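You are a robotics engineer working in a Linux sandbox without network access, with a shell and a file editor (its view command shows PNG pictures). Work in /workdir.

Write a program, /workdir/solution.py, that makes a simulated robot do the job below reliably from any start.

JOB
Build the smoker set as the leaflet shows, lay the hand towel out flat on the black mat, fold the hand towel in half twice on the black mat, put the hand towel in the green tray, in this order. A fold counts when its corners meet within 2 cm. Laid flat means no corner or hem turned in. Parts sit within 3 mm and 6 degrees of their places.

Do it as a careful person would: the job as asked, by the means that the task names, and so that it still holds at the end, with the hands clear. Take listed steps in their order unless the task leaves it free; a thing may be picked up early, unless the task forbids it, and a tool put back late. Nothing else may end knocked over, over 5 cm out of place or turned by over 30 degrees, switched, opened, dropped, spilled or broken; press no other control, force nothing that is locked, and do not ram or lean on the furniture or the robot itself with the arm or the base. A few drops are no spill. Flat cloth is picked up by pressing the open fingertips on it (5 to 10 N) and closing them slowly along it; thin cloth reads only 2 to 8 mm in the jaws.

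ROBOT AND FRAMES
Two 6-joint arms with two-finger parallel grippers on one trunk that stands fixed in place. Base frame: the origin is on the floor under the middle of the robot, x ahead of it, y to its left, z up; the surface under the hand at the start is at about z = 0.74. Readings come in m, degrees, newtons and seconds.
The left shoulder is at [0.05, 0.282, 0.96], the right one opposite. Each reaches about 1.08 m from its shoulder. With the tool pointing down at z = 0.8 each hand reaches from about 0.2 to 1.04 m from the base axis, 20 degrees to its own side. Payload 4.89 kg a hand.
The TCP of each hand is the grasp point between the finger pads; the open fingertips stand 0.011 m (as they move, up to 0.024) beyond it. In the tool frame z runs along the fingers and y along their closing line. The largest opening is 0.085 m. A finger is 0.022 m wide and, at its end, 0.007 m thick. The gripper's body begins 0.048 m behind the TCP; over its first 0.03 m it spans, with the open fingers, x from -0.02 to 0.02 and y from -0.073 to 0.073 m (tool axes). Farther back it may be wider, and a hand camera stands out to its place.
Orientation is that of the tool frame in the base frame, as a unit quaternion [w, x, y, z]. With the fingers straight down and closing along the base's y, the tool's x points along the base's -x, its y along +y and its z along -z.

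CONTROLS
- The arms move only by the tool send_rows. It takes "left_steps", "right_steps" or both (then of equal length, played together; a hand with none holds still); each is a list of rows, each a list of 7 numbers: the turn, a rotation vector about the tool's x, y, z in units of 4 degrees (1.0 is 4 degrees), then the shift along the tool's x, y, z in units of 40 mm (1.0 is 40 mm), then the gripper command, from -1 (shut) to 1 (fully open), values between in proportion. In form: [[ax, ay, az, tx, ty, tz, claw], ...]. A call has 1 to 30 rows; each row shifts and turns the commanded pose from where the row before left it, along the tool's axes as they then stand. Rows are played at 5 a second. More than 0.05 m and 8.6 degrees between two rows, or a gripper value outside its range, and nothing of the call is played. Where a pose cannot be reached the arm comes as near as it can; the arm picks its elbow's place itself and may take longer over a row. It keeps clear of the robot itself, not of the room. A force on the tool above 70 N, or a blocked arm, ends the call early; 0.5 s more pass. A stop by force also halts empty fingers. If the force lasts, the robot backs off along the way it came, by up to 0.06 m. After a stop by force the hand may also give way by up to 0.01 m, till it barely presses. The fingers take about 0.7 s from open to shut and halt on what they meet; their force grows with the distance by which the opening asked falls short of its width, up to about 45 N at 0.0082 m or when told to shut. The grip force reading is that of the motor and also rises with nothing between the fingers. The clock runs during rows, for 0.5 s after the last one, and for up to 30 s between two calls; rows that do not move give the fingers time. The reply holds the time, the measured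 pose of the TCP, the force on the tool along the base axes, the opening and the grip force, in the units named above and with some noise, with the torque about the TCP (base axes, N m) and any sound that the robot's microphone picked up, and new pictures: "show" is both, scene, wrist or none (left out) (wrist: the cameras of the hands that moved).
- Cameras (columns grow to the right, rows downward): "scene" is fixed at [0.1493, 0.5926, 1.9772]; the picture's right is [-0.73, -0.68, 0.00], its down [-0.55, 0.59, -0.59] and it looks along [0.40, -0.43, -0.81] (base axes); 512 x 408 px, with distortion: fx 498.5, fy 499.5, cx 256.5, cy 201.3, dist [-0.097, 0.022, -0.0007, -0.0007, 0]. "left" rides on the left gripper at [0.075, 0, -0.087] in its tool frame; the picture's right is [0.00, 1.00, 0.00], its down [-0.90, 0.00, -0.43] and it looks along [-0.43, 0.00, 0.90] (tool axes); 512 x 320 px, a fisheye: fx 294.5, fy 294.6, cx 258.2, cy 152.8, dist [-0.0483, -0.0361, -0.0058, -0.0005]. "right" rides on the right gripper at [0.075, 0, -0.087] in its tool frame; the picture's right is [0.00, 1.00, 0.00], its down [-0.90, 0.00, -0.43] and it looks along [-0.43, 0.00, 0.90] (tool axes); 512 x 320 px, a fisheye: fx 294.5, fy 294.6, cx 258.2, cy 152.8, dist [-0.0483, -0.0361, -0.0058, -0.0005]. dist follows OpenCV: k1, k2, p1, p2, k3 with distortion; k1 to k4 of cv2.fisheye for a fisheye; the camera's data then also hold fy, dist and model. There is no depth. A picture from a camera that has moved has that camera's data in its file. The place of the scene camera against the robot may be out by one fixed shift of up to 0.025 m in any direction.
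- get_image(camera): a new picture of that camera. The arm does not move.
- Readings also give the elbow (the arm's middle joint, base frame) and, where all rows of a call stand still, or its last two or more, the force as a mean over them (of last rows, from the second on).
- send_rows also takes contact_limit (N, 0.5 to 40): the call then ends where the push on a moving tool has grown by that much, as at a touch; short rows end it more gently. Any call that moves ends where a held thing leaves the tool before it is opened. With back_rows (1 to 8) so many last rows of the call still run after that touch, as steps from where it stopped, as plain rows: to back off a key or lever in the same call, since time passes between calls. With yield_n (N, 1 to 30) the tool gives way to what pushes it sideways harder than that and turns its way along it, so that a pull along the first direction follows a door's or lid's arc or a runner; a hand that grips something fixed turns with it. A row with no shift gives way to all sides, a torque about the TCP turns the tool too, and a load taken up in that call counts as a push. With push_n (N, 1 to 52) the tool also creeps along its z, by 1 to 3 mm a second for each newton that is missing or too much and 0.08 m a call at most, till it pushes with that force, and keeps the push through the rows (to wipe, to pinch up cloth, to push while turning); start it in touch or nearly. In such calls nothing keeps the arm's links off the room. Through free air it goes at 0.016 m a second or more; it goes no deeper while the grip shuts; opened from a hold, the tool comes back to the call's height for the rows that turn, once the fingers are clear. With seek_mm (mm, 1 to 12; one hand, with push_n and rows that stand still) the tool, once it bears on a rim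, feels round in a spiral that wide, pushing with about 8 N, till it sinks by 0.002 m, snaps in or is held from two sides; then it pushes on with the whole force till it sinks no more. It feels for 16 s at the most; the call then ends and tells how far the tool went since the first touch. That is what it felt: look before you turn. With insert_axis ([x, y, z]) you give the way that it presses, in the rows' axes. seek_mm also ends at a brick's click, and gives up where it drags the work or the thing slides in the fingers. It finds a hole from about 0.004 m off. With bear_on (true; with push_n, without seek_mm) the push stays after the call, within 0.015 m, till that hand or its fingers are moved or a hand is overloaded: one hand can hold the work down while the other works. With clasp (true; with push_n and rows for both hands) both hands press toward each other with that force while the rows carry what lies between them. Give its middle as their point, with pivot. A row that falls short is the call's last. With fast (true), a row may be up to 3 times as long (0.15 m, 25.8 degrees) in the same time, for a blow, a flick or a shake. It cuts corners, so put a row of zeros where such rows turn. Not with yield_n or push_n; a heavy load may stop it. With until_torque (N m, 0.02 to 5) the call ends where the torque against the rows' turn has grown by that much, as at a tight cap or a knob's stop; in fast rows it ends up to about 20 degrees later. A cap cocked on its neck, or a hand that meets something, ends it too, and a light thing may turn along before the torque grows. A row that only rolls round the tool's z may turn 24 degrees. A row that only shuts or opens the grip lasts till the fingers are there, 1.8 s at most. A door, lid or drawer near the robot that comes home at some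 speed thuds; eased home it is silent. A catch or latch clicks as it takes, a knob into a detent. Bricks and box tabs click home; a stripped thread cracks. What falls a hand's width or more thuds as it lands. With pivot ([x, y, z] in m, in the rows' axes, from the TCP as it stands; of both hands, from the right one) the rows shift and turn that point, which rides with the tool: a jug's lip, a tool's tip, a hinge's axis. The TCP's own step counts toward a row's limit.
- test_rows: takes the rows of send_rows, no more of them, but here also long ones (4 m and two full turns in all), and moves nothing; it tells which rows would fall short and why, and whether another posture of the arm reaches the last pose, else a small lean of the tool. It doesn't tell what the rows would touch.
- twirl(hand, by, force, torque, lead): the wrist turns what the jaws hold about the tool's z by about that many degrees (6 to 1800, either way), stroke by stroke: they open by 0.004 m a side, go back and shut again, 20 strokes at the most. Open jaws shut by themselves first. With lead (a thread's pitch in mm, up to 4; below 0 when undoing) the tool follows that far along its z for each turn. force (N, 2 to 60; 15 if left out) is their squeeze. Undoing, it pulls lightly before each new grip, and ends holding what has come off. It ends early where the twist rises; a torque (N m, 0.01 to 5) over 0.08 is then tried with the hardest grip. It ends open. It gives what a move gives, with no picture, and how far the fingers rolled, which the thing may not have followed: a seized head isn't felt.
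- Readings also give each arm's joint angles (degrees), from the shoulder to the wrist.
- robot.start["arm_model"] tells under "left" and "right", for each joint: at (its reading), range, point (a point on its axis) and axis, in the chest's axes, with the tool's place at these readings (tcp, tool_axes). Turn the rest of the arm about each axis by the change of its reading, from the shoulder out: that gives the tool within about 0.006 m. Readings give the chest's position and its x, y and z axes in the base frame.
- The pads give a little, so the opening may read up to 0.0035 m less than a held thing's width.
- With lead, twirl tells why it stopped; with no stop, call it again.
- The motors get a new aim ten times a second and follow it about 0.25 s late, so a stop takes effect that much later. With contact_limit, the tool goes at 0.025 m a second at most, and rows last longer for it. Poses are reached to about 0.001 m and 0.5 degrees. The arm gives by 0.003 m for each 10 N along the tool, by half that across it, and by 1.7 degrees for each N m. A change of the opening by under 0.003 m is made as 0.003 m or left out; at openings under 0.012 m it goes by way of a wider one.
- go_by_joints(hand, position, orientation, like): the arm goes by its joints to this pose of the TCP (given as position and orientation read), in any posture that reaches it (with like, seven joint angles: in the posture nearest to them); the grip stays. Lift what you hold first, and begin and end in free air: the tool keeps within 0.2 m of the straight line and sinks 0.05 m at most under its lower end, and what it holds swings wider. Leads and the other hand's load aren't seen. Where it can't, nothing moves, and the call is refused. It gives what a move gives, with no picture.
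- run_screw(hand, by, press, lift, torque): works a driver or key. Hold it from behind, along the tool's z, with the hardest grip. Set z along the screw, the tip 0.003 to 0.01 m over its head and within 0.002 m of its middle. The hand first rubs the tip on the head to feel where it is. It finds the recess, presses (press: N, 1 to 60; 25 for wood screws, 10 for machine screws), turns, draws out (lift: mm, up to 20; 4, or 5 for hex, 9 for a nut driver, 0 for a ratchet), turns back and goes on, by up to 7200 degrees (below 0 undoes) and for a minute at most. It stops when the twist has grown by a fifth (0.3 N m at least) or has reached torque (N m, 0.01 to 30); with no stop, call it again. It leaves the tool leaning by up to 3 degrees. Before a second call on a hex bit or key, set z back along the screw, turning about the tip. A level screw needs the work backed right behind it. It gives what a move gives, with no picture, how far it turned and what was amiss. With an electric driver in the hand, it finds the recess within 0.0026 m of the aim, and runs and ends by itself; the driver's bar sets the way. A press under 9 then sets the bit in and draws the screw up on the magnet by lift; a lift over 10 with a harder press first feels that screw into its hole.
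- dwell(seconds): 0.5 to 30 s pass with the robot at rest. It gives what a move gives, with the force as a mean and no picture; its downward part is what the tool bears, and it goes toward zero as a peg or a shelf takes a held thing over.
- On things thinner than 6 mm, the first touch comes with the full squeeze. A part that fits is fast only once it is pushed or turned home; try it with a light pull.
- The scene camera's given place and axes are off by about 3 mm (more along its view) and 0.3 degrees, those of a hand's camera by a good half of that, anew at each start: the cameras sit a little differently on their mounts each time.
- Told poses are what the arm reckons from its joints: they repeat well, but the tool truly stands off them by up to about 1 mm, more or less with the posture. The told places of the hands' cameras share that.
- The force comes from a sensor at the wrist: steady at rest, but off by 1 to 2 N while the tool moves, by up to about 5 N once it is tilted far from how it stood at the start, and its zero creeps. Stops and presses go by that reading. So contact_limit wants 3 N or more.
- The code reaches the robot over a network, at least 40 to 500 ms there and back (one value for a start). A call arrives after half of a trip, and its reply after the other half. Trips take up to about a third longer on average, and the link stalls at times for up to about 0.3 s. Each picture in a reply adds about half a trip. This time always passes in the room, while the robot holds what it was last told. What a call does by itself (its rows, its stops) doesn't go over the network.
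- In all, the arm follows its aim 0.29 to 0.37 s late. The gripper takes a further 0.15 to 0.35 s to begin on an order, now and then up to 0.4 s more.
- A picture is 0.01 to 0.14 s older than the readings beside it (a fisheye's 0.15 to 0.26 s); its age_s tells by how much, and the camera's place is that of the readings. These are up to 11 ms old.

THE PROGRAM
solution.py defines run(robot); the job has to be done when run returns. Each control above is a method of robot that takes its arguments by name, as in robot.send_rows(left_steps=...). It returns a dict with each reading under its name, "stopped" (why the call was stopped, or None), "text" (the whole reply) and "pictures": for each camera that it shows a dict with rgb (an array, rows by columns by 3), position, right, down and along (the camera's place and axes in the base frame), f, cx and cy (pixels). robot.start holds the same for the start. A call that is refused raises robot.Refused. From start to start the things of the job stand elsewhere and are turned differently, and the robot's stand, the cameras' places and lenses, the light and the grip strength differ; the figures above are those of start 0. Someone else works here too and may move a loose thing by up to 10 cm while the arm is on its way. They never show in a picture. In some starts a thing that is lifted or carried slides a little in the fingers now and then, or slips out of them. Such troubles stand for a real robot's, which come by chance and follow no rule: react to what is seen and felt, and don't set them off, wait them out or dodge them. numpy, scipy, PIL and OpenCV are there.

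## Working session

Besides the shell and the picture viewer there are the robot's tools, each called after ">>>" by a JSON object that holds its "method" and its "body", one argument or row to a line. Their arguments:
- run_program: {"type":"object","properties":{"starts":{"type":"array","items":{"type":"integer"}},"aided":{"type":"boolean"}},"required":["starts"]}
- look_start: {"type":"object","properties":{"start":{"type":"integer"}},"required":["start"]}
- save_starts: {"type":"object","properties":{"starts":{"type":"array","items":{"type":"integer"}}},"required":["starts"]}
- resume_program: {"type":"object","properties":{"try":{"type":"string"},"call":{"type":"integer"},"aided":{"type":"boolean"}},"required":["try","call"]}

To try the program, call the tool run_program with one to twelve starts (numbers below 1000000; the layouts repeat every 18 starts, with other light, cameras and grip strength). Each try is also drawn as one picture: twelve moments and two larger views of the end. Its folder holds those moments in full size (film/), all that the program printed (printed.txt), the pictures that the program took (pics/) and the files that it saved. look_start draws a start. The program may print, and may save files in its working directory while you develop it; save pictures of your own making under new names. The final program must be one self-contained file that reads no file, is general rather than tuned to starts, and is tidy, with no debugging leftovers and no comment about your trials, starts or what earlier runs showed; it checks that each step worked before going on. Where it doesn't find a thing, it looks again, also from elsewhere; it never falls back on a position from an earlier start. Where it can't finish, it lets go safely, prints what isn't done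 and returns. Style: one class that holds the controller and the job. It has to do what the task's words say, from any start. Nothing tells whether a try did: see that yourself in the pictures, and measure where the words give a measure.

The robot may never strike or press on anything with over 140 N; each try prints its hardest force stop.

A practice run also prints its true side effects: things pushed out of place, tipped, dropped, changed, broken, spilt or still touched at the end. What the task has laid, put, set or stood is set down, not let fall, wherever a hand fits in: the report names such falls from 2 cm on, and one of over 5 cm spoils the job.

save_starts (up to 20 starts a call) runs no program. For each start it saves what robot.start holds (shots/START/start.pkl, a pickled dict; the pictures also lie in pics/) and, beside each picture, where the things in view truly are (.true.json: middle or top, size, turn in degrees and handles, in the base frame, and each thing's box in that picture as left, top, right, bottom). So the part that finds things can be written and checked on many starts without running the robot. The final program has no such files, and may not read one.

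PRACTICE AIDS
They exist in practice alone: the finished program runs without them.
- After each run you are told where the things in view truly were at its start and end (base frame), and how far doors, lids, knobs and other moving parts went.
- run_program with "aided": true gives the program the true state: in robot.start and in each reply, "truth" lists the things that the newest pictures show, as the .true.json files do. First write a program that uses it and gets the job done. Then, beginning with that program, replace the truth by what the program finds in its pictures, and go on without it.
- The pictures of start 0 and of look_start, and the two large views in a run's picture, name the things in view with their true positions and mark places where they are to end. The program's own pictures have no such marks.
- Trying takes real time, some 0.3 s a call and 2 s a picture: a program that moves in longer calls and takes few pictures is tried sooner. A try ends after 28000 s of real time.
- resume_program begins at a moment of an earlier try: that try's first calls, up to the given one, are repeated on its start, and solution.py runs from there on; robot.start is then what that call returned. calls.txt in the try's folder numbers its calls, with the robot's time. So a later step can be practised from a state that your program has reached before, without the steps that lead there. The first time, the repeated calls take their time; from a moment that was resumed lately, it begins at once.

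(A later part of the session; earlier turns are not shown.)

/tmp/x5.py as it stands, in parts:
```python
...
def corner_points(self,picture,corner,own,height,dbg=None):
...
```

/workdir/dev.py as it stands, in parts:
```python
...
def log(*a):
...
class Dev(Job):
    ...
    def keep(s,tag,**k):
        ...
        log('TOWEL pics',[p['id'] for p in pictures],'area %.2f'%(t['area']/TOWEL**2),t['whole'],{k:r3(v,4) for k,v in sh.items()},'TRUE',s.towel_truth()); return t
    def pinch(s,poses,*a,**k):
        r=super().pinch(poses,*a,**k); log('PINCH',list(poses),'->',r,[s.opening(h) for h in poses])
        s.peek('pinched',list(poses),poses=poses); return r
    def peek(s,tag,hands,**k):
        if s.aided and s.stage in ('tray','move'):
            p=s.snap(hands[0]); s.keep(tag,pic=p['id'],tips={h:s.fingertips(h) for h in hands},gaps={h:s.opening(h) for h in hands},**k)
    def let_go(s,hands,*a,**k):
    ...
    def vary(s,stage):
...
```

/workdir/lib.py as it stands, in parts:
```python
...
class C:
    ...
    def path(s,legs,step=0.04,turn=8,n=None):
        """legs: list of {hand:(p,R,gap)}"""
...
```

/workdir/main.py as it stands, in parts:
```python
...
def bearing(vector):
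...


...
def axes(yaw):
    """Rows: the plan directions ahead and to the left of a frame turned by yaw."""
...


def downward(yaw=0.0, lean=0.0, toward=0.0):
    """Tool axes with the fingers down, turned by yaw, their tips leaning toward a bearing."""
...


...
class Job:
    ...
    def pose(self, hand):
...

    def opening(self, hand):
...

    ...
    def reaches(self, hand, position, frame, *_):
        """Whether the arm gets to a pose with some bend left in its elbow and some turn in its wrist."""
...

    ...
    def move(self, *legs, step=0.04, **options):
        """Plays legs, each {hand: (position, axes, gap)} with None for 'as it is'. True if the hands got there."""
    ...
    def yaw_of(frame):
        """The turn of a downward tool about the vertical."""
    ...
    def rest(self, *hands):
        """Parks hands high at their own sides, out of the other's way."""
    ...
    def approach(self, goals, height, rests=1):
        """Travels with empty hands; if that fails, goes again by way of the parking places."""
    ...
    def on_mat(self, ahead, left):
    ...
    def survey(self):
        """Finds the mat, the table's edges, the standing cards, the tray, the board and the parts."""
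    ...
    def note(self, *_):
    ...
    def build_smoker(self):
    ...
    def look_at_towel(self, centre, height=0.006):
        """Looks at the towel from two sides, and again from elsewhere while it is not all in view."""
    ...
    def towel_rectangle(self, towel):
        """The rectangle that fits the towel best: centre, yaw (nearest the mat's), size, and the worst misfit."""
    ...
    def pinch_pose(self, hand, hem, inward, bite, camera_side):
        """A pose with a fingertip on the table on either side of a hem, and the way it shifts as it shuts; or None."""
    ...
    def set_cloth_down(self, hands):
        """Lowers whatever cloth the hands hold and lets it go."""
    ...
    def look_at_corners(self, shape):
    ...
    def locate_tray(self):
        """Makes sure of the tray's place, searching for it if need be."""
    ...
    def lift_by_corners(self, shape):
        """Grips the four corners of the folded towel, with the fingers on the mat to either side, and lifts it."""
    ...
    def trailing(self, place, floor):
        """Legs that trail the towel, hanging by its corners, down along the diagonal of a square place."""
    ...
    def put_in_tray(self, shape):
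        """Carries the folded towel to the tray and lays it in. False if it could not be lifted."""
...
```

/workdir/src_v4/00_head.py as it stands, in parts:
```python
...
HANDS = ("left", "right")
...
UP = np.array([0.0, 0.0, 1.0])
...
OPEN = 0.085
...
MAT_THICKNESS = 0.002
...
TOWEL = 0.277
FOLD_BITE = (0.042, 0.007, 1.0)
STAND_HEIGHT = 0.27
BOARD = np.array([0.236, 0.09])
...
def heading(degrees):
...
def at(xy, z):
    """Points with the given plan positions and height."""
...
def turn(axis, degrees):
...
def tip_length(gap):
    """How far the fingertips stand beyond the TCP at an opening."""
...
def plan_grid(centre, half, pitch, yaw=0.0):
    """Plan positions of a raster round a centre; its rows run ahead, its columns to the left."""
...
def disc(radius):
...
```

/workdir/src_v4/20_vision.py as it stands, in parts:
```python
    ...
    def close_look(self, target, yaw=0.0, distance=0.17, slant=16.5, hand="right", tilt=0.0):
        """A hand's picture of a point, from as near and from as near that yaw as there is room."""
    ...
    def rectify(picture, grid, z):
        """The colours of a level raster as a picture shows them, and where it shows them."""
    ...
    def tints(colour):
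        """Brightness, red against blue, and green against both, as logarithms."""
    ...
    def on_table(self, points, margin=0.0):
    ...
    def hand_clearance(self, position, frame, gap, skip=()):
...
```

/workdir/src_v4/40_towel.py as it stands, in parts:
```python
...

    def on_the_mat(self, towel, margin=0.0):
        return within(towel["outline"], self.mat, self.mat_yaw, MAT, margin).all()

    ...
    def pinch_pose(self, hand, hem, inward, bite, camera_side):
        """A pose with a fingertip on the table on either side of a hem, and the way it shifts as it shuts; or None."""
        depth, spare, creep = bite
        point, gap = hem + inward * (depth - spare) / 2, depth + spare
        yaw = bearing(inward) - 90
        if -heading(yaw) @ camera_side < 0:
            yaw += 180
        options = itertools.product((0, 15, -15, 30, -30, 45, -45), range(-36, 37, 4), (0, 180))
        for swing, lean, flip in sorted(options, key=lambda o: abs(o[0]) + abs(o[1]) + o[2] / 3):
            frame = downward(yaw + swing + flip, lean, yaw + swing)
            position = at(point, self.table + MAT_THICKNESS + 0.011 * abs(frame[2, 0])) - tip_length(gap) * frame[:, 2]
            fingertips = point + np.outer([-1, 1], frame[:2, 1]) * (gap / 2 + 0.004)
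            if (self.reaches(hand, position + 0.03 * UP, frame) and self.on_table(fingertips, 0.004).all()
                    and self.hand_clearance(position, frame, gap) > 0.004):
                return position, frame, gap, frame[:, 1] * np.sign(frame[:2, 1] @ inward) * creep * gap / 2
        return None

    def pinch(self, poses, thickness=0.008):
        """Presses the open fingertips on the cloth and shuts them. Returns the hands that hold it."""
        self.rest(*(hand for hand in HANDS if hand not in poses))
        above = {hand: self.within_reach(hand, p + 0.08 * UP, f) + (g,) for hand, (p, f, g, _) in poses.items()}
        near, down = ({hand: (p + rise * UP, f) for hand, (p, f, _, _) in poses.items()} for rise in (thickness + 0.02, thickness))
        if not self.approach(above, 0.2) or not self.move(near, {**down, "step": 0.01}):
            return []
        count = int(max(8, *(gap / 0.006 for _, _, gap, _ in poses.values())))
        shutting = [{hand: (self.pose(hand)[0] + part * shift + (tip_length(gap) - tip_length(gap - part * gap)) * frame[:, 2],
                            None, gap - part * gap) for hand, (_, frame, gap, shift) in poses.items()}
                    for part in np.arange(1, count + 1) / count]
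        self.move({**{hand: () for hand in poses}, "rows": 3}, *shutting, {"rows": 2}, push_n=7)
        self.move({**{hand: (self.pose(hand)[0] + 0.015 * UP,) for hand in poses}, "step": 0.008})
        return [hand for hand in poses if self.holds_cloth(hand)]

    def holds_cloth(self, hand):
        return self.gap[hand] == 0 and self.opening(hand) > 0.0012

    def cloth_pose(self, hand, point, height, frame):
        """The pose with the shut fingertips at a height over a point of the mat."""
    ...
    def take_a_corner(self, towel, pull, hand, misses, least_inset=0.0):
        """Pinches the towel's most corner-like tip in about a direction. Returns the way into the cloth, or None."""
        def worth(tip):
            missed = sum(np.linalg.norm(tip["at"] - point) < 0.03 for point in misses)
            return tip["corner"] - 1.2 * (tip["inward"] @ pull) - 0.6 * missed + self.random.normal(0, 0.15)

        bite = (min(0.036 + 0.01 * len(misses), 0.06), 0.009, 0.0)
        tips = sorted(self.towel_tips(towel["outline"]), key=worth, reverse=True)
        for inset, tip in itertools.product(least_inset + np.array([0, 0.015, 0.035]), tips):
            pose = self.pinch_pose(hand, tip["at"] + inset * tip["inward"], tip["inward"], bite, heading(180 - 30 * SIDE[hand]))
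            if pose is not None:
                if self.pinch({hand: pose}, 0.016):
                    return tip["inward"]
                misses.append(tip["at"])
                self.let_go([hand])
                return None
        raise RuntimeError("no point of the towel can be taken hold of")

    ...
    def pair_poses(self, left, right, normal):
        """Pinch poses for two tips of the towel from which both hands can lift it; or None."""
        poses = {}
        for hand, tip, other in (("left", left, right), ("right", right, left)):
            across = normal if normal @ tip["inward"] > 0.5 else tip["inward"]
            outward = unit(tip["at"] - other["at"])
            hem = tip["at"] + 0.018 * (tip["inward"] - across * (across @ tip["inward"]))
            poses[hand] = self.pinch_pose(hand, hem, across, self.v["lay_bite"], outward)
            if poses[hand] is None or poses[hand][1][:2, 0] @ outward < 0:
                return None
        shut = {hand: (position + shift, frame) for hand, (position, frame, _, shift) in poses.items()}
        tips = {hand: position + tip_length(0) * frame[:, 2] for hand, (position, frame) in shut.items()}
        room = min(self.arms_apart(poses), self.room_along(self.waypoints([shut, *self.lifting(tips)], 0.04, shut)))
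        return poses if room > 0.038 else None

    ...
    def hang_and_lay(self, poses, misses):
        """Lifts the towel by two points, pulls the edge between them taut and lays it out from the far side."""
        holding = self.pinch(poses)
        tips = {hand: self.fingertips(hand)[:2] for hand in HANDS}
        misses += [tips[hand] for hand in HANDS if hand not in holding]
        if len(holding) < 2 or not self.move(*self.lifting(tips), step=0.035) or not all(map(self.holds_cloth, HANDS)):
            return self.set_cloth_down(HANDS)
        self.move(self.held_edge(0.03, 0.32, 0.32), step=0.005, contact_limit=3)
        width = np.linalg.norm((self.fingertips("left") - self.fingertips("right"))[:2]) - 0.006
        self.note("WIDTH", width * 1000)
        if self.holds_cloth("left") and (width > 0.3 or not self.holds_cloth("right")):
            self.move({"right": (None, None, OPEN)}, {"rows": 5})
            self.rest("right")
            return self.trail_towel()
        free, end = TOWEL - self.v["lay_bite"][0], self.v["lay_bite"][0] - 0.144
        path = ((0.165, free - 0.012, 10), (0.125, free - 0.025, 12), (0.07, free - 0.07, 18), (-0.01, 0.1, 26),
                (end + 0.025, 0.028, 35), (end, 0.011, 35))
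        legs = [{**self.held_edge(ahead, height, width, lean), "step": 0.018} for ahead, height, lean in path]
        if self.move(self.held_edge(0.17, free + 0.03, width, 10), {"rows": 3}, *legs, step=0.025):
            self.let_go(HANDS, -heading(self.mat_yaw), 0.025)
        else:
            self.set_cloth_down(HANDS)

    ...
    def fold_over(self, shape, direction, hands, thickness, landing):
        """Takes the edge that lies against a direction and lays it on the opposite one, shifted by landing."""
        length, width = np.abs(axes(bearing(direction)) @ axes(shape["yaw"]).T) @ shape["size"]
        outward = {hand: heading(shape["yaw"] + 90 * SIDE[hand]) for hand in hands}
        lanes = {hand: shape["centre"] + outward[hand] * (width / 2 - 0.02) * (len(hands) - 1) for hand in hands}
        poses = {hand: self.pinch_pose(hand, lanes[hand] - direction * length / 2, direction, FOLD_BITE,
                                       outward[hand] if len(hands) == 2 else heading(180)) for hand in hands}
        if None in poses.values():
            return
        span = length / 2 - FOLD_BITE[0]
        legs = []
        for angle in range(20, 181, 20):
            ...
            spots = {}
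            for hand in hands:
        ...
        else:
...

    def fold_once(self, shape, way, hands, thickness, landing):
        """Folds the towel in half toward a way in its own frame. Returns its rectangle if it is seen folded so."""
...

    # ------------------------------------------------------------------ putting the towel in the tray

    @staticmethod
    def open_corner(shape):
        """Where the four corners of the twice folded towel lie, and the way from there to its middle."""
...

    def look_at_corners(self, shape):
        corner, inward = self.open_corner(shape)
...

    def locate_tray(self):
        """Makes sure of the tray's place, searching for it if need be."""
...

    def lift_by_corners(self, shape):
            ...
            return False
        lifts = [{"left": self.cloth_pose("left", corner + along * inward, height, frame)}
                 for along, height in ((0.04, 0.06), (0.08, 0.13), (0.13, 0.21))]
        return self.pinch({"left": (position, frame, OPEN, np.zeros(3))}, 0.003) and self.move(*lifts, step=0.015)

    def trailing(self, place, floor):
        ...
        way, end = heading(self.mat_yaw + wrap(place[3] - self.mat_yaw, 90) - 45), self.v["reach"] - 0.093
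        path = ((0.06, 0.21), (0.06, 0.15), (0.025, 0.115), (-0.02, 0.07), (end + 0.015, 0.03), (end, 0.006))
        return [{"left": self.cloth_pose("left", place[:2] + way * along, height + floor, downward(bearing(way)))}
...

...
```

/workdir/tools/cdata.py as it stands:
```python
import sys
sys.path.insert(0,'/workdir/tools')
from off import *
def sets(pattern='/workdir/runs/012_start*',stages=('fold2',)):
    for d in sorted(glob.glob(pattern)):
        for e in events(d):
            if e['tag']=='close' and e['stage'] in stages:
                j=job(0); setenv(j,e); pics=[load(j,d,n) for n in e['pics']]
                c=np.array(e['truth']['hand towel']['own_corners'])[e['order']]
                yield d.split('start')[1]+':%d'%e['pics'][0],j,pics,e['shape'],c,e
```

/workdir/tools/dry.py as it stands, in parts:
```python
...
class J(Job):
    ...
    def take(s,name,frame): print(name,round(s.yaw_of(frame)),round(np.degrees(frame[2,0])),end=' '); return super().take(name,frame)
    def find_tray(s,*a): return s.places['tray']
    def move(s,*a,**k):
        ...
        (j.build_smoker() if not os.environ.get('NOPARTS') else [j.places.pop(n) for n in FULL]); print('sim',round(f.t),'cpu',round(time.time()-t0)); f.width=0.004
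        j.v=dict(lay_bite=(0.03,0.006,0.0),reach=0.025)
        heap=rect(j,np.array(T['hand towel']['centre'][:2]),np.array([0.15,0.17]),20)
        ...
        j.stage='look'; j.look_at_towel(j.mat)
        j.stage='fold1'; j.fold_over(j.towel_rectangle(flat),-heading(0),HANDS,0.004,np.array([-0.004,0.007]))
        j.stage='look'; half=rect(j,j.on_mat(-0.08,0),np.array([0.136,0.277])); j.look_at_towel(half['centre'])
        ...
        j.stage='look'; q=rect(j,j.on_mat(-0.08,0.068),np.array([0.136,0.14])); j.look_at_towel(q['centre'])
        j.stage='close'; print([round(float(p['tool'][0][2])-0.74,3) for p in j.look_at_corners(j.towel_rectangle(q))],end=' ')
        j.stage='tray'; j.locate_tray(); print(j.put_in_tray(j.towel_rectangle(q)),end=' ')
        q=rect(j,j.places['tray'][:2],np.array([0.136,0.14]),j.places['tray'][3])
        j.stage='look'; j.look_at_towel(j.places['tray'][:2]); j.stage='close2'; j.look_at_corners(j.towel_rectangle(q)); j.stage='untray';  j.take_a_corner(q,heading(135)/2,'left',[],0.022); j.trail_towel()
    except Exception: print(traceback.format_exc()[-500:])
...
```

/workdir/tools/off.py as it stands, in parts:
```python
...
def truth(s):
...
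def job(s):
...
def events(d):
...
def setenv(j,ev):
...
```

View /tmp/a1.png

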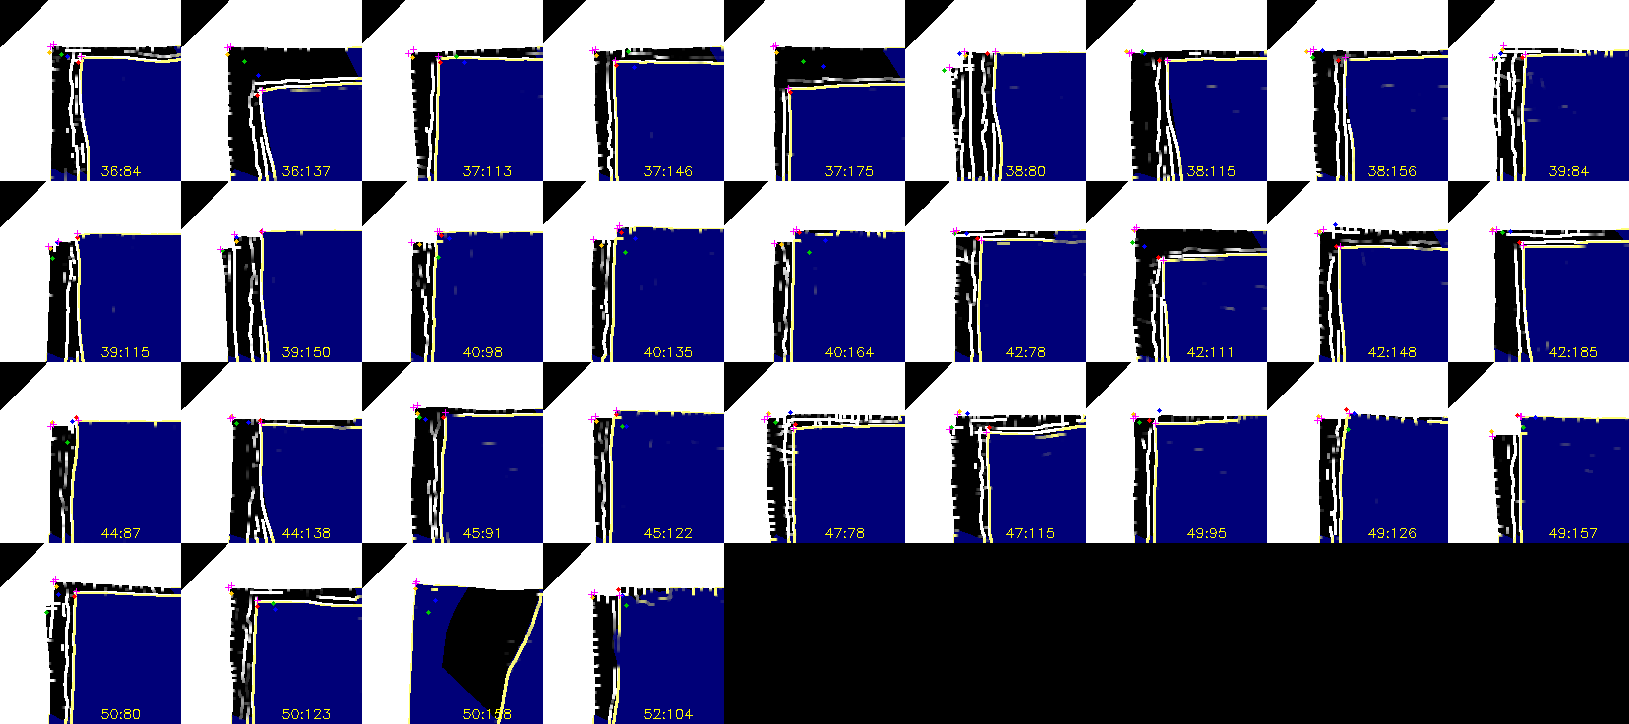

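```bash
cd /workdir
cat > tools/tland.py <<'E'
import sys
sys.path.insert(0,'/workdir/tools')
from off import *
R=[]
for d in sys.argv[1:]:
    ev=events(d); j=job(0); order=None; last=None; f1=None
    for e in ev:
        if e['tag']=='order': order=e['order']; flat=last; f1=None
        if e['tag']!='towel' or e['towel'] is None: continue
        setenv(j,e); e['sh']=j.towel_rectangle(e['towel']); e['c']=np.array(e['truth']['hand towel']['own_corners'])
        if e['stage']=='fold1' and order: f1=e
        if e['stage']=='fold2' and order and f1:
            s=f1['sh']; loc=lambda c:(c[order][:,:2]-s['centre'])@axes(s['yaw']).T*1000
            c0,c1,c2=loc(flat['c']),loc(f1['c']),loc(e['c']); land=np.array([-e['v']['back'],e['v']['far']])*1000
            if np.linalg.norm(c2[3]-c2[0])<40:
                R.append(np.r_[c2[3]-c2[0],c2[2]-c2[0],land,c0[0],c0[3],c1[2],c1[1],c1[0]-c0[0],c2[0]-c0[0],c1[3]-c0[3],c2[1]-c1[1]])
            f1=None
        last=e
R=np.array(R); e4,e3,land,p1,p4,t3,t2,d1,d2,d4,dd2=[R[:,i:i+2] for i in range(0,22,2)]
print(len(R),'c1 drift',d1.mean(0).round(1),d1.std(0).round(1),'total',d2.mean(0).round(1),d2.std(0).round(1),'c4',d4.mean(0).round(1),d4.std(0).round(1),'c2 in fold2',dd2.mean(0).round(1),dd2.std(0).round(1))
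k=e4[:,1]-(land[:,1]-p1[:,1]-t3[:,1]); print('y4',k.mean().round(1),k.std().round(1))
k=e3[:,1]-(land[:,1]-p1[:,1]-t3[:,1]); print('y3',k.mean().round(1),k.std().round(1))
k=e4[:,0]-(land[:,0]+p4[:,0]-p1[:,0]); print('x4',k.mean().round(1),k.std().round(1))
k=e3[:,0]-(land[:,0]+t3[:,0]-p1[:,0]); print('x3',k.mean().round(1),k.std().round(1))
def fit(y,*X):
    A=np.c_[np.ones(len(y)),np.array(X).T-np.mean(X,1)]; w=np.linalg.lstsq(A,y,rcond=None)[0]; print(w.round(2),'res %.1f'%(y-A@w).std(),np.mean(X,1).round(1))
fit(e4[:,1],land[:,1],p1[:,1],t3[:,1],p4[:,1],t3[:,0]-p4[:,0])
fit(e3[:,1],land[:,1],p1[:,1],t3[:,1],p4[:,1],t3[:,0]-p4[:,0])
fit(e4[:,0],p1[:,0],p4[:,0],t3[:,0],t3[:,1]-p4[:,1])
fit(e3[:,0],p1[:,0],p4[:,0],t3[:,0],t3[:,1]-p4[:,1])
E
python3 tools/tland.py runs/012_start*
```

```text
30 c1 drift [1.6 1. ] [1.7 0.8] total [ 1.2 -0.5] [2.2 1.4] c4 [ 3.  -1.7] [2.  1.1] c2 in fold2 [-1.3 -1.9] [1.7 1.4]
y4 -9.6 4.8
y3 2.5 4.3
x4 0.2 2.7
x3 -0.7 2.7
[-0.96  1.14 -1.33 -1.88 -0.16  0.2 ] res 3.9 [   7.1  133.3 -134.8 -140.2   -1.9]
[11.15  1.32 -1.09 -1.81  0.04  0.15] res 3.6 [   7.1  133.3 -134.8 -140.2   -1.9]
[ 1.59 -0.65  0.88  0.36 -0.12] res 2.3 [-69.3 -64.9 -66.7   5.3]
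[-1.18 -0.46 -0.06  1.04  0.01] res 2.0 [-69.3 -64.9 -66.7   5.3]
```

```bash
cd /workdir && python3 - <<'E'
import re
p='src/40_towel.py'; s=open(p).read()

# pinch with a roll about the inner fingertip
s=s.replace('''        """A pose with a fingertip on the table on either side of a hem, and the way it shifts as it shuts; or None."""
        depth, spare, creep = bite
''','''        """A pose with a fingertip on the table on either side of a hem, and the pose that it shuts to; or None."""
        depth, spare, creep, dip = bite
''')
s=s.replace('''            position = at(point, self.table + MAT_THICKNESS + 0.011 * abs(frame[2, 0])) - tip_length(gap) * frame[:, 2]
            fingertips = point + np.outer([-1, 1], frame[:2, 1]) * (gap / 2 + 0.004)
            if (self.reaches(hand, position + 0.03 * UP, frame) and self.on_table(fingertips, 0.004).all()
                    and self.hand_clearance(position, frame, gap) > 0.004):
                return position, frame, gap, frame[:, 1] * np.sign(frame[:2, 1] @ inward) * creep * gap / 2
        return None
''','''            inner = np.sign(frame[:2, 1] @ inward) * frame[:, 1]
            still = at(point, self.table + MAT_THICKNESS + 0.011 * abs(frame[2, 0])) + creep * gap / 2 * inner
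            first, last = (turn(np.cross(frame[:, 2], inner), angle) for angle in dip)
            position = still - first @ (creep * gap / 2 * inner + tip_length(gap) * frame[:, 2])
            fingertips = point + np.outer([-1, 1], frame[:2, 1]) * (gap / 2 + 0.004)
            if (self.reaches(hand, position + 0.03 * UP, first @ frame) and self.on_table(fingertips, 0.004).all()
                    and self.hand_clearance(position, first @ frame, gap) > 0.004):
                return position, first @ frame, gap, (still - tip_length(0) * last @ frame[:, 2], last @ frame)
        return None
''')
s=s.replace('''        shutting = [{hand: (self.pose(hand)[0] + part * shift + (tip_length(gap) - tip_length(gap - part * gap)) * frame[:, 2],
                            None, gap - part * gap) for hand, (_, frame, gap, shift) in poses.items()}
                    for part in np.arange(1, count + 1) / count]
        self.move({**{hand: () for hand in poses}, "rows": 3}, *shutting, {"rows": 2}, push_n=7)
''','''        shutting = [{hand: self.half_shut(pose, part, self.pose(hand)[0] - pose[0]) for hand, pose in poses.items()}
                    for part in np.arange(1, count + 1) / count]
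        self.move({**{hand: () for hand in poses}, "rows": 3}, *shutting, {"rows": 2}, push_n=self.v.get("push", 7))
''')
s=s.replace('''    def pinch(self, poses, thickness=0.008):
''','''    def half_shut(self, pose, part, offset):
        """A pinch part of the way from open to shut, its fingertips keeping their level."""
        position, frame, gap, (shut, turned) = pose
        tips = (1 - part) * (position + tip_length(gap) * frame[:, 2]) + part * (shut + tip_length(0) * turned[:, 2])
        frame = frame @ Rotation.from_rotvec(part * Rotation.from_matrix(frame.T @ turned).as_rotvec()).as_matrix()
        gap = max((1 - part) * gap, self.v.get("squeeze", 0))
        return offset + tips - tip_length(gap) * frame[:, 2], frame, gap

    def pinch(self, poses, thickness=0.008):
''')
s=s.replace("return self.gap[hand] == 0 and self.opening(hand) > 0.0012","return self.gap[hand] < 0.018 and self.opening(hand) > 0.0012")
s=s.replace("0.06), 0.009, 0.0)","0.06), 0.009, 0.0, (0, 0))")
s=s.replace('self.v["lay_bite"][0]','LAY_BITE[0]').replace('self.v["lay_bite"]','LAY_BITE')
s=s.replace('''        shut = {hand: (position + shift, frame) for hand, (position, frame, _, shift) in poses.items()}
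''','''        shut = {hand: pose[3] for hand, pose in poses.items()}
''')
s=s.replace('''direction, FOLD_BITE,
''','''direction, (*FOLD_BITE, self.v["dip"]),
''')
s=s.replace('''{"left": (position, frame, OPEN, np.zeros(3))}, 0.003)''','''{"left": (position, frame, OPEN, shut)}, 0.003)''')
s=s.replace('''        lifts = [{"left": self.cloth_pose("left", corner''','''        shut = position + (tip_length(0) - tip_length(OPEN)) * UP, frame
        lifts = [{"left": self.cloth_pose("left", corner''')
s=s.replace("(end + 0.015, 0.03), (end, 0.006))",'(end + 0.015, max(0.03, self.v["drop"] + 0.008)), (end, self.v["drop"]))')

a=s.index("    def look_at_corners"); b=s.index("    def locate_tray")
s=s[:a]+s[b:]

s=s.replace('''    def on_the_mat(self''','''    def corner_points(self, picture, corner, own, height):
        """From straight above, the top layer's corner and the two outermost tips of a pile; None if it isn't smooth."""
        local = plan_grid([0.045, 0.045], 0.07, 0.0005)
        colour, seen = self.rectify(picture, corner + local @ own, self.table + height)
        light, _, green = self.tints(colour)
        inner = seen & (local.min(-1) > 0.015) & (local.max(-1) < 0.065)
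        if inner.sum() < 2000:
            return None
        cloth = (light > np.median(light[inner]) - 0.8) & (green < 0.3) & seen
        labels = ndimage.label(cv2.morphologyEx(cloth.astype(np.uint8), cv2.MORPH_OPEN, disc(2)))[0]
        cloth = labels == np.bincount(labels[inner]).argmax()
        rough = 1.0 - cloth
        for axis, blur in enumerate(((1, 4), (4, 1))):
            slope = np.abs(np.gradient(ndimage.gaussian_filter(np.log(colour + 12).mean(-1), blur), axis=axis))
            ridge = (slope - ndimage.minimum_filter1d(slope, 13, axis)) * (slope == ndimage.maximum_filter1d(slope, 5, axis))
            rough = np.maximum(rough, np.clip(ridge / (0.003 + 2 * np.percentile(slope[inner], 75)) - 1, 0, 1))
        rough = ndimage.maximum_filter(rough, 3) * ndimage.minimum_filter(seen, 21)
        patch = plan_grid([0, 0], 0.04, 0.0005)
        distance = np.linalg.norm(patch, axis=-1)
        wedge = ((patch.min(-1) >= 0.1 * patch.max(-1)) & (distance < 0.04)) / (0.002 + distance)
        smooth = local[cloth & (cv2.filter2D(rough, -1, wedge / wedge.sum(), borderType=cv2.BORDER_CONSTANT) < 0.025)]
        if not len(smooth):
            return None
        top = smooth[smooth.sum(-1).argmin()]
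        creases = ndimage.label((rough > 0.5) & (local > top + 0.015).all(-1), np.ones((3, 3)))[0]
        self.crease = np.bincount(creases.ravel())[1:].max(initial=0)
        tips = [local[cloth][(local[cloth] @ heading(angle)).argmin()] + 0.001 for angle in (22, 68)]
        return corner + np.array([top + [0.0005, -0.001], *tips]) @ own

    def look_at_corner(self, shape, side, height):
        """The corner points at the near end of the towel's left (1) or right (-1) side, seen two ways round; or None."""
        own = axes(shape["yaw"]) * [[1], [-side]]
        corner = shape["centre"] - shape["size"] / 2 @ own
        target = at(corner + 0.008 * own.sum(0), self.table + height)
        self.rest("right")
        first = 90 if self.yaw_of(self.pose("left")[1]) > self.mat_yaw else -90
        found = [self.corner_points(self.close_look(target, self.mat_yaw + yaw, 0.17, 16.5, "left", -16.5), corner, own, height)
                 for yaw in (first, -first)]
        found = [points for points in found if points is not None]
        return np.mean(found, 0) if found else None

    def on_the_mat(self''')

s=s.replace('''    # ------------------------------------------------------------------ putting the towel in the tray
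''','''    def fold_towel(self, shape, limit):
        """Folds the flat towel twice. Returns its rectangle if the corners are seen to meet within a limit."""
        under = [self.look_at_corner(shape, side, 0.006) for side in (1, -1)]
        self.vary("fold1")
        shape = self.fold_once(shape, np.array([-1, 0]), HANDS, 0.004, np.array([-0.004, self.v["skew"]]))
        if shape is None:
            return None
        over = [self.look_at_corner(shape, side, 0.01) for side in (1, -1)]
        if any(points is None for points in under + over):
            return None
        own, middle = axes(shape["yaw"]), shape["centre"]
        first, fourth, second, third = ((points[0] - middle) @ own.T for points in under + over)
        first, fourth = first + [0.0015, 0.0], fourth + [0.003, -0.0017]
        self.note("ENDS", (second - first) * 1000, (third - fourth) * 1000)
        if max(np.linalg.norm(second - first), np.linalg.norm(third - fourth)) > limit - 0.005:
            return None
        back = np.clip(0.003 + first[0] - (third[0] + 2 * fourth[0]) / 3, -0.01, 0.01)
        far = np.clip(0.003 + first[1] + third[1], -0.005, 0.015)
        self.vary("fold2")
        self.v["landing"] = back, far
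        shape = self.fold_once(shape, np.array([0, 1]), ["left"], 0.008, np.array([back, far]))
        pile = shape and self.look_at_corner(shape, 1, 0.018)
        if pile is None:
            return None
        top, *tips = (pile - middle) @ own.T
        corners = np.array([first, second - [0.0013, 0.0019], top, *tips])
        apart = np.linalg.norm(corners[:, None] - corners, axis=-1).max()
        self.note("PILE", (corners[1:] - first) * 1000, apart * 1000)
        return shape if apart < limit and tips[1][1] > top[1] + 0.003 else None

    # ------------------------------------------------------------------ putting the towel in the tray
''')
open(p,'w').write(s)
p='src/00_head.py'; s=open(p).read()
s=s.replace("FOLD_BITE = (0.042, 0.007, 1.0)\n","LAY_BITE = (0.03, 0.006, 0.0, (0, 0))\nFOLD_BITE = (0.042, 0.007, 1.0)\n")
open(p,'w').write(s)
E
./build.sh; sed -n 50,58p src/20_vision.py
cat > /tmp/x7.py <<'E'
import sys; sys.path.insert(0,'/workdir/tools')
from cdata import *
import time
for stages in(('fold2',),('move','tray')):
    E=[];C=[]
    for name,j,pics,sh,c,e in sets(stages=stages):
        corner,inw=j.open_corner(sh); own=axes(sh['yaw'])*[[1],[-1]]; t=time.time()
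        P=j.corner_points(pics[2],corner,own,0.018); t=time.time()-t
        if P is None: print(name,'none'); continue
        L=(c[:,:2]-corner)@own.T; M=(P-corner)@own.T
        tt=[L[(L@heading(a)).argmin()] for a in(22,68)]
        E.append(np.r_[M[0]-L[3],M[1]-tt[0],M[2]-tt[1]]*1000); C.append((name,int(j.crease)))
    E=np.array(E); print(np.median(E,0).round(1),E.std(0).round(1),t); print([c for c in C if c[1]>30])
E
python3 /tmp/x7.py
```

```text
            pose = self.view_pose(hand, target, distance + farther, yaw + swing, slant, tilt)
            if self.reaches(hand, *pose) and self.hand_clearance(*pose) > 0.015:
                break
        return self.look({hand: pose}, 0.125)[0]

    @staticmethod
    def rectify(picture, grid, z):
        """The colours of a level raster as a picture shows them, and where it shows them."""
        pixels = project(picture, at(grid, z))
[-0.3 -0.2 -0.3  1.4  0.1  0.2] [ 7.1 17.3  2.   1.9  1.7  1.4] 0.02857208251953125
[('36:84', 221), ('47:115', 161), ('50:158', 752)]
[-0.   0.2 -0.7  2.   0.3  0.4] [4.6 2.2 2.2 1.7 2.8 1.4] 0.028369903564453125
[('37:159', 128), ('37:188', 123), ('40:177', 876), ('42:161', 47)]
```

```bash
cd /workdir && python3 - <<'E'
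p='dev.py'; s=open(p).read()
s=s.replace('''    def pinch(s,poses''','''    def corner_points(s,picture,corner,own,height):
        s.crease=-1; r=super().corner_points(picture,corner,own,height)
        s.keep('corner',pic=picture['id'],corner=corner,own=own,height=height,found=r,crease=s.crease); return r
    def spread_towel(s,centre):
        shape=super().spread_towel(centre); log('FLAT'); s.stage='flat'
        if s.aided:
            c=(np.array(s.robot.truth['hand towel']['own_corners'])[:,:2]-shape['centre'])@axes(shape['yaw']).T
            s.order=[int(np.argmax(c@d)) for d in((-1,1),(1,1),(1,-1),(-1,-1))]; s.keep('order',order=s.order)
        return shape
    def pinch(s,poses''')
s=s.replace("s.stage in ('tray','move')","s.stage in ('tray','move','fold1','fold2')")
open(p,'w').write(s)
p='tools/dry.py'; s=open(p).read()
s=s.replace("j.v=dict(lay_bite=(0.03,0.006,0.0),reach=0.025)","j.v=dict(dip=(5,15),reach=0.025,drop=0.022)")
s=s.replace("    def find_tray(s,*a)","    def corner_points(s,p,*a): print('<%d %d %.3f>'%(s.yaw_of(p['tool'][1]),np.degrees(np.arccos(-p['tool'][1][2,2])),p['tool'][0][2]-0.74),end='')\n    def find_tray(s,*a)")
s=s.replace("j.stage='fold1';","j.stage='close0'; [j.look_at_corner(j.towel_rectangle(flat),k,0.006) for k in(1,-1)]; j.stage='fold1';")
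s=s.replace("j.stage='close'; print([round(float(p['tool'][0][2])-0.74,3) for p in j.look_at_corners(j.towel_rectangle(q))],end=' ')","j.stage='close'; j.look_at_corner(j.towel_rectangle(q),1,0.018)")
s=s.replace("j.look_at_corners(j.towel_rectangle(q));","j.look_at_corner(j.towel_rectangle(q),1,0.018);")
open(p,'w').write(s)
E
cat > solution.py <<'E'
import sys; sys.path.insert(0,'/workdir')
from dev import *
def layers(j): return np.array(j.robot.truth['hand towel']['own_corners'])[j.order]
def spread2(c): return np.linalg.norm(c[:,None,:2]-c[None,:,:2],axis=-1).max()
def pat(j,shape):
    corner,inward=j.open_corner(shape); frame=downward(bearing(inward)); spot=corner+0.033*inward
    above=j.cloth_pose('left',spot,0.06,frame)+(0.02,)
    j.approach({'left':above},0.13); j.move({'left':j.cloth_pose('left',spot,0.035,frame)},step=0.01)
    j.move({'left':j.cloth_pose('left',spot,0.002,frame)},step=0.005,contact_limit=6)
    j.move({'left':above},{'rows':3},step=0.01); j.peek('patted',['left'])
def after(j,centre):
    shape=j.towel_rectangle(j.look_at_towel(centre,0.016))
    if spread2(layers(j))>0.04: return None
    j.look_at_corner(shape,1,0.018)
    if j.rng.random()<0.5: pat(j,shape)
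    return shape
def run(robot):
    t0=time.time()
    j=Dev(robot); T=dict(reach=[0.021,0.026],drop=[0.006,0.022],squeeze=[0,0,0.015])
    j.variants={'lay':{},'fold1':dict(skew=[0.0,0.003],dip=[(0,0),(3,9)]),'fold2':dict(dip=[(5,5),(5,15)]),'move':T,'tray':T}
    try:
        j.survey(); j.keep('survey')
        j.build_smoker(); log('BUILT',j.robot.t)
    except Exception:
        log(traceback.format_exc()); print(traceback.format_exc()[-200:])
    centre=j.on_mat(-0.07,0.3)
    try:
        while time.time()<t0+70*60:
            j.v={}; shape=j.spread_towel(centre); centre=j.mat
            shape=j.fold_towel(shape,0.035)
            if shape is None or spread2(layers(j))>0.035: log('FAILED'); continue
            j.vary('move'); spot=np.array([*j.on_mat(-0.03,0.03),0,j.mat_yaw])
            if j.lift_by_corners(shape):
                a,*b=j.trailing(spot,0); j.move({**a,'step':0.02},{'rows':4},*b,step=0.01); j.let_go(['left'],np.zeros(2),0.06)
            else: j.set_cloth_down(['left'])
            shape=after(j,spot[:2])
            if shape is None: continue
            j.vary('tray'); j.locate_tray()
            if j.put_in_tray(shape):
                centre=j.places['tray'][:2]; after(j,centre)
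            j.stage=None
    except Exception:
        log(traceback.format_exc()); print(traceback.format_exc()[-200:])
E
cd tools; NOPARTS=1 python3 dry.py 1 16 14 8
cd ..; cat > /tmp/x8.py <<'E'
import sys; sys.path.insert(0,'/workdir/tools')
from off import *
j=job(1); j.mat=np.array([0.6,0]); j.mat_yaw=0; j.table_near=-0.195; j.table_left=0.47; j.v={}
for hand,inw,side in(('left',heading(90),heading(180)),('left',heading(180),heading(90)),('right',heading(180),heading(-90))):
  pose=j.pinch_pose(hand,np.array([0.6,0.0]),inw,(0.042,0.007,1,(5,15)),side)
  print(hand,inw.round())
  for part in(0,.25,.5,.75,1):
    p,f,g=j.half_shut(pose,part,0); print([((p+f@[0,s*g/2,tip_length(g)]-[0.6,0,0.742])*1000).round(1).tolist() for s in(-1,1)])
E
python3 /tmp/x8.py
```

```text
== 1 sim 0 cpu 0
lean 35 <-89 16 0.071><89 16 0.071><89 16 0.071><-89 16 0.071>lean 35 <-89 16 0.083><89 16 0.083>True <-89 16 0.083><89 16 0.083>sim 260 {}

== 16 sim 0 cpu 0
lean 30 <-89 16 0.071><89 16 0.071><89 16 0.071><-89 16 0.071>lean 30 <-89 16 0.083><89 16 0.083>True <89 16 0.083><-89 16 0.083>sim 269 {('fold1', 'right', 'reach', 'move'): -0.819}

== 14 sim 0 cpu 0
lean 35 <-89 16 0.071><89 16 0.071><89 16 0.071><-89 12 0.074>lean 35 <-89 16 0.083><89 16 0.083>True <-89 16 0.083><89 16 0.083>sim 263 {('fold1', 'left', 'reach', 'move'): -0.83, ('fold1', 'right', 'reach', 'move'): -0.831, ('fold2', 'left', 'reach', 'move'): -0.819}

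== 8 sim 0 cpu 0
lean 35 <-89 16 0.071><89 16 0.071><89 16 0.071><-89 16 0.071>lean 35 <-89 16 0.083><89 16 0.083>True <-89 16 0.083><89 16 0.083>sim 261 {}
left [0. 1.]
[[0.0, -6.8, -4.3], [0.0, 42.0, 0.0]]
[[0.0, 5.5, -4.0], [0.0, 41.9, 0.8]]
[[0.0, 17.7, -3.2], [0.0, 41.9, 1.1]]
[[0.0, 29.9, -1.9], [0.0, 41.9, 0.8]]
[[0.0, 42.0, 0.0], [0.0, 42.0, 0.0]]
left [-1.  0.]
[[-42.0, 0.0, 0.0], [6.8, -0.0, -4.3]]
[[-41.9, 0.0, 0.8], [-5.5, -0.0, -4.0]]
[[-41.9, 0.0, 1.1], [-17.7, 0.0, -3.2]]
[[-41.9, 0.0, 0.8], [-29.9, 0.0, -1.9]]
[[-42.0, 0.0, 0.0], [-42.0, 0.0, 0.0]]
right [-1.  0.]
[[6.8, -0.0, -4.3], [-42.0, 0.0, 0.0]]
[[-5.5, -0.0, -4.0], [-41.9, 0.0, 0.8]]
[[-17.7, 0.0, -3.2], [-41.9, 0.0, 1.1]]
[[-29.9, 0.0, -1.9], [-41.9, 0.0, 0.8]]
[[-42.0, 0.0, 0.0], [-42.0, 0.0, 0.0]]
```

```bash
cd /workdir && python3 - <<'E'
p='src/40_towel.py'; s=open(p).read()
s=s.replace('''range(-36, 37, 4), (0, 180))
        for swing, lean, flip in sorted(options, key=lambda o: abs(o[0]) + abs(o[1]) + o[2] / 3):''','''range(-36, 37, 4), (0, 180), {dip, (0, 0)})
        for swing, lean, flip, dips in sorted(options, key=lambda o: abs(o[0]) + abs(o[1]) + o[2] / 3 - o[3][1]):''')
s=s.replace("for angle in dip)","for angle in dips)")
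s=s.replace('''            fingertips = point + np.outer([-1, 1], frame[:2, 1]) * (gap / 2 + 0.004)
            if (self.reaches(hand, position + 0.03 * UP, first @ frame) and self.on_table(fingertips, 0.004).all()
                    and self.hand_clearance(position, first @ frame, gap) > 0.004):
                return position, first @ frame, gap, (still - tip_length(0) * last @ frame[:, 2], last @ frame)
''','''            shut = still - tip_length(0) * last @ frame[:, 2], last @ frame
            fingertips = point + np.outer([-1, 1], frame[:2, 1]) * (gap / 2 + 0.004)
            if (self.reaches(hand, position + 0.03 * UP, first @ frame) and self.reaches(hand, shut[0] + 0.02 * UP, shut[1])
                    and self.on_table(fingertips, 0.004).all() and self.hand_clearance(position, first @ frame, gap) > 0.004
                    and self.hand_clearance(*shut, 0.0) > 0.004):
                return position, first @ frame, gap, shut
''')
open(p,'w').write(s)
E
./build.sh; cd tools;  NOPARTS=1 python3 dry.py 1 16 14 8 | sed 's/<[^>]*>//g'
```

```text
== 1 sim 0 cpu 0
lean 35 lean 35 True sim 260 {}

== 16 sim 0 cpu 0
lean 30 lean 30 True sim 268 {}

== 14 sim 0 cpu 0
lean 35 lean 35 True sim 262 {}

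== 8 sim 0 cpu 0
lean 35 lean 35 True sim 261 {}
```

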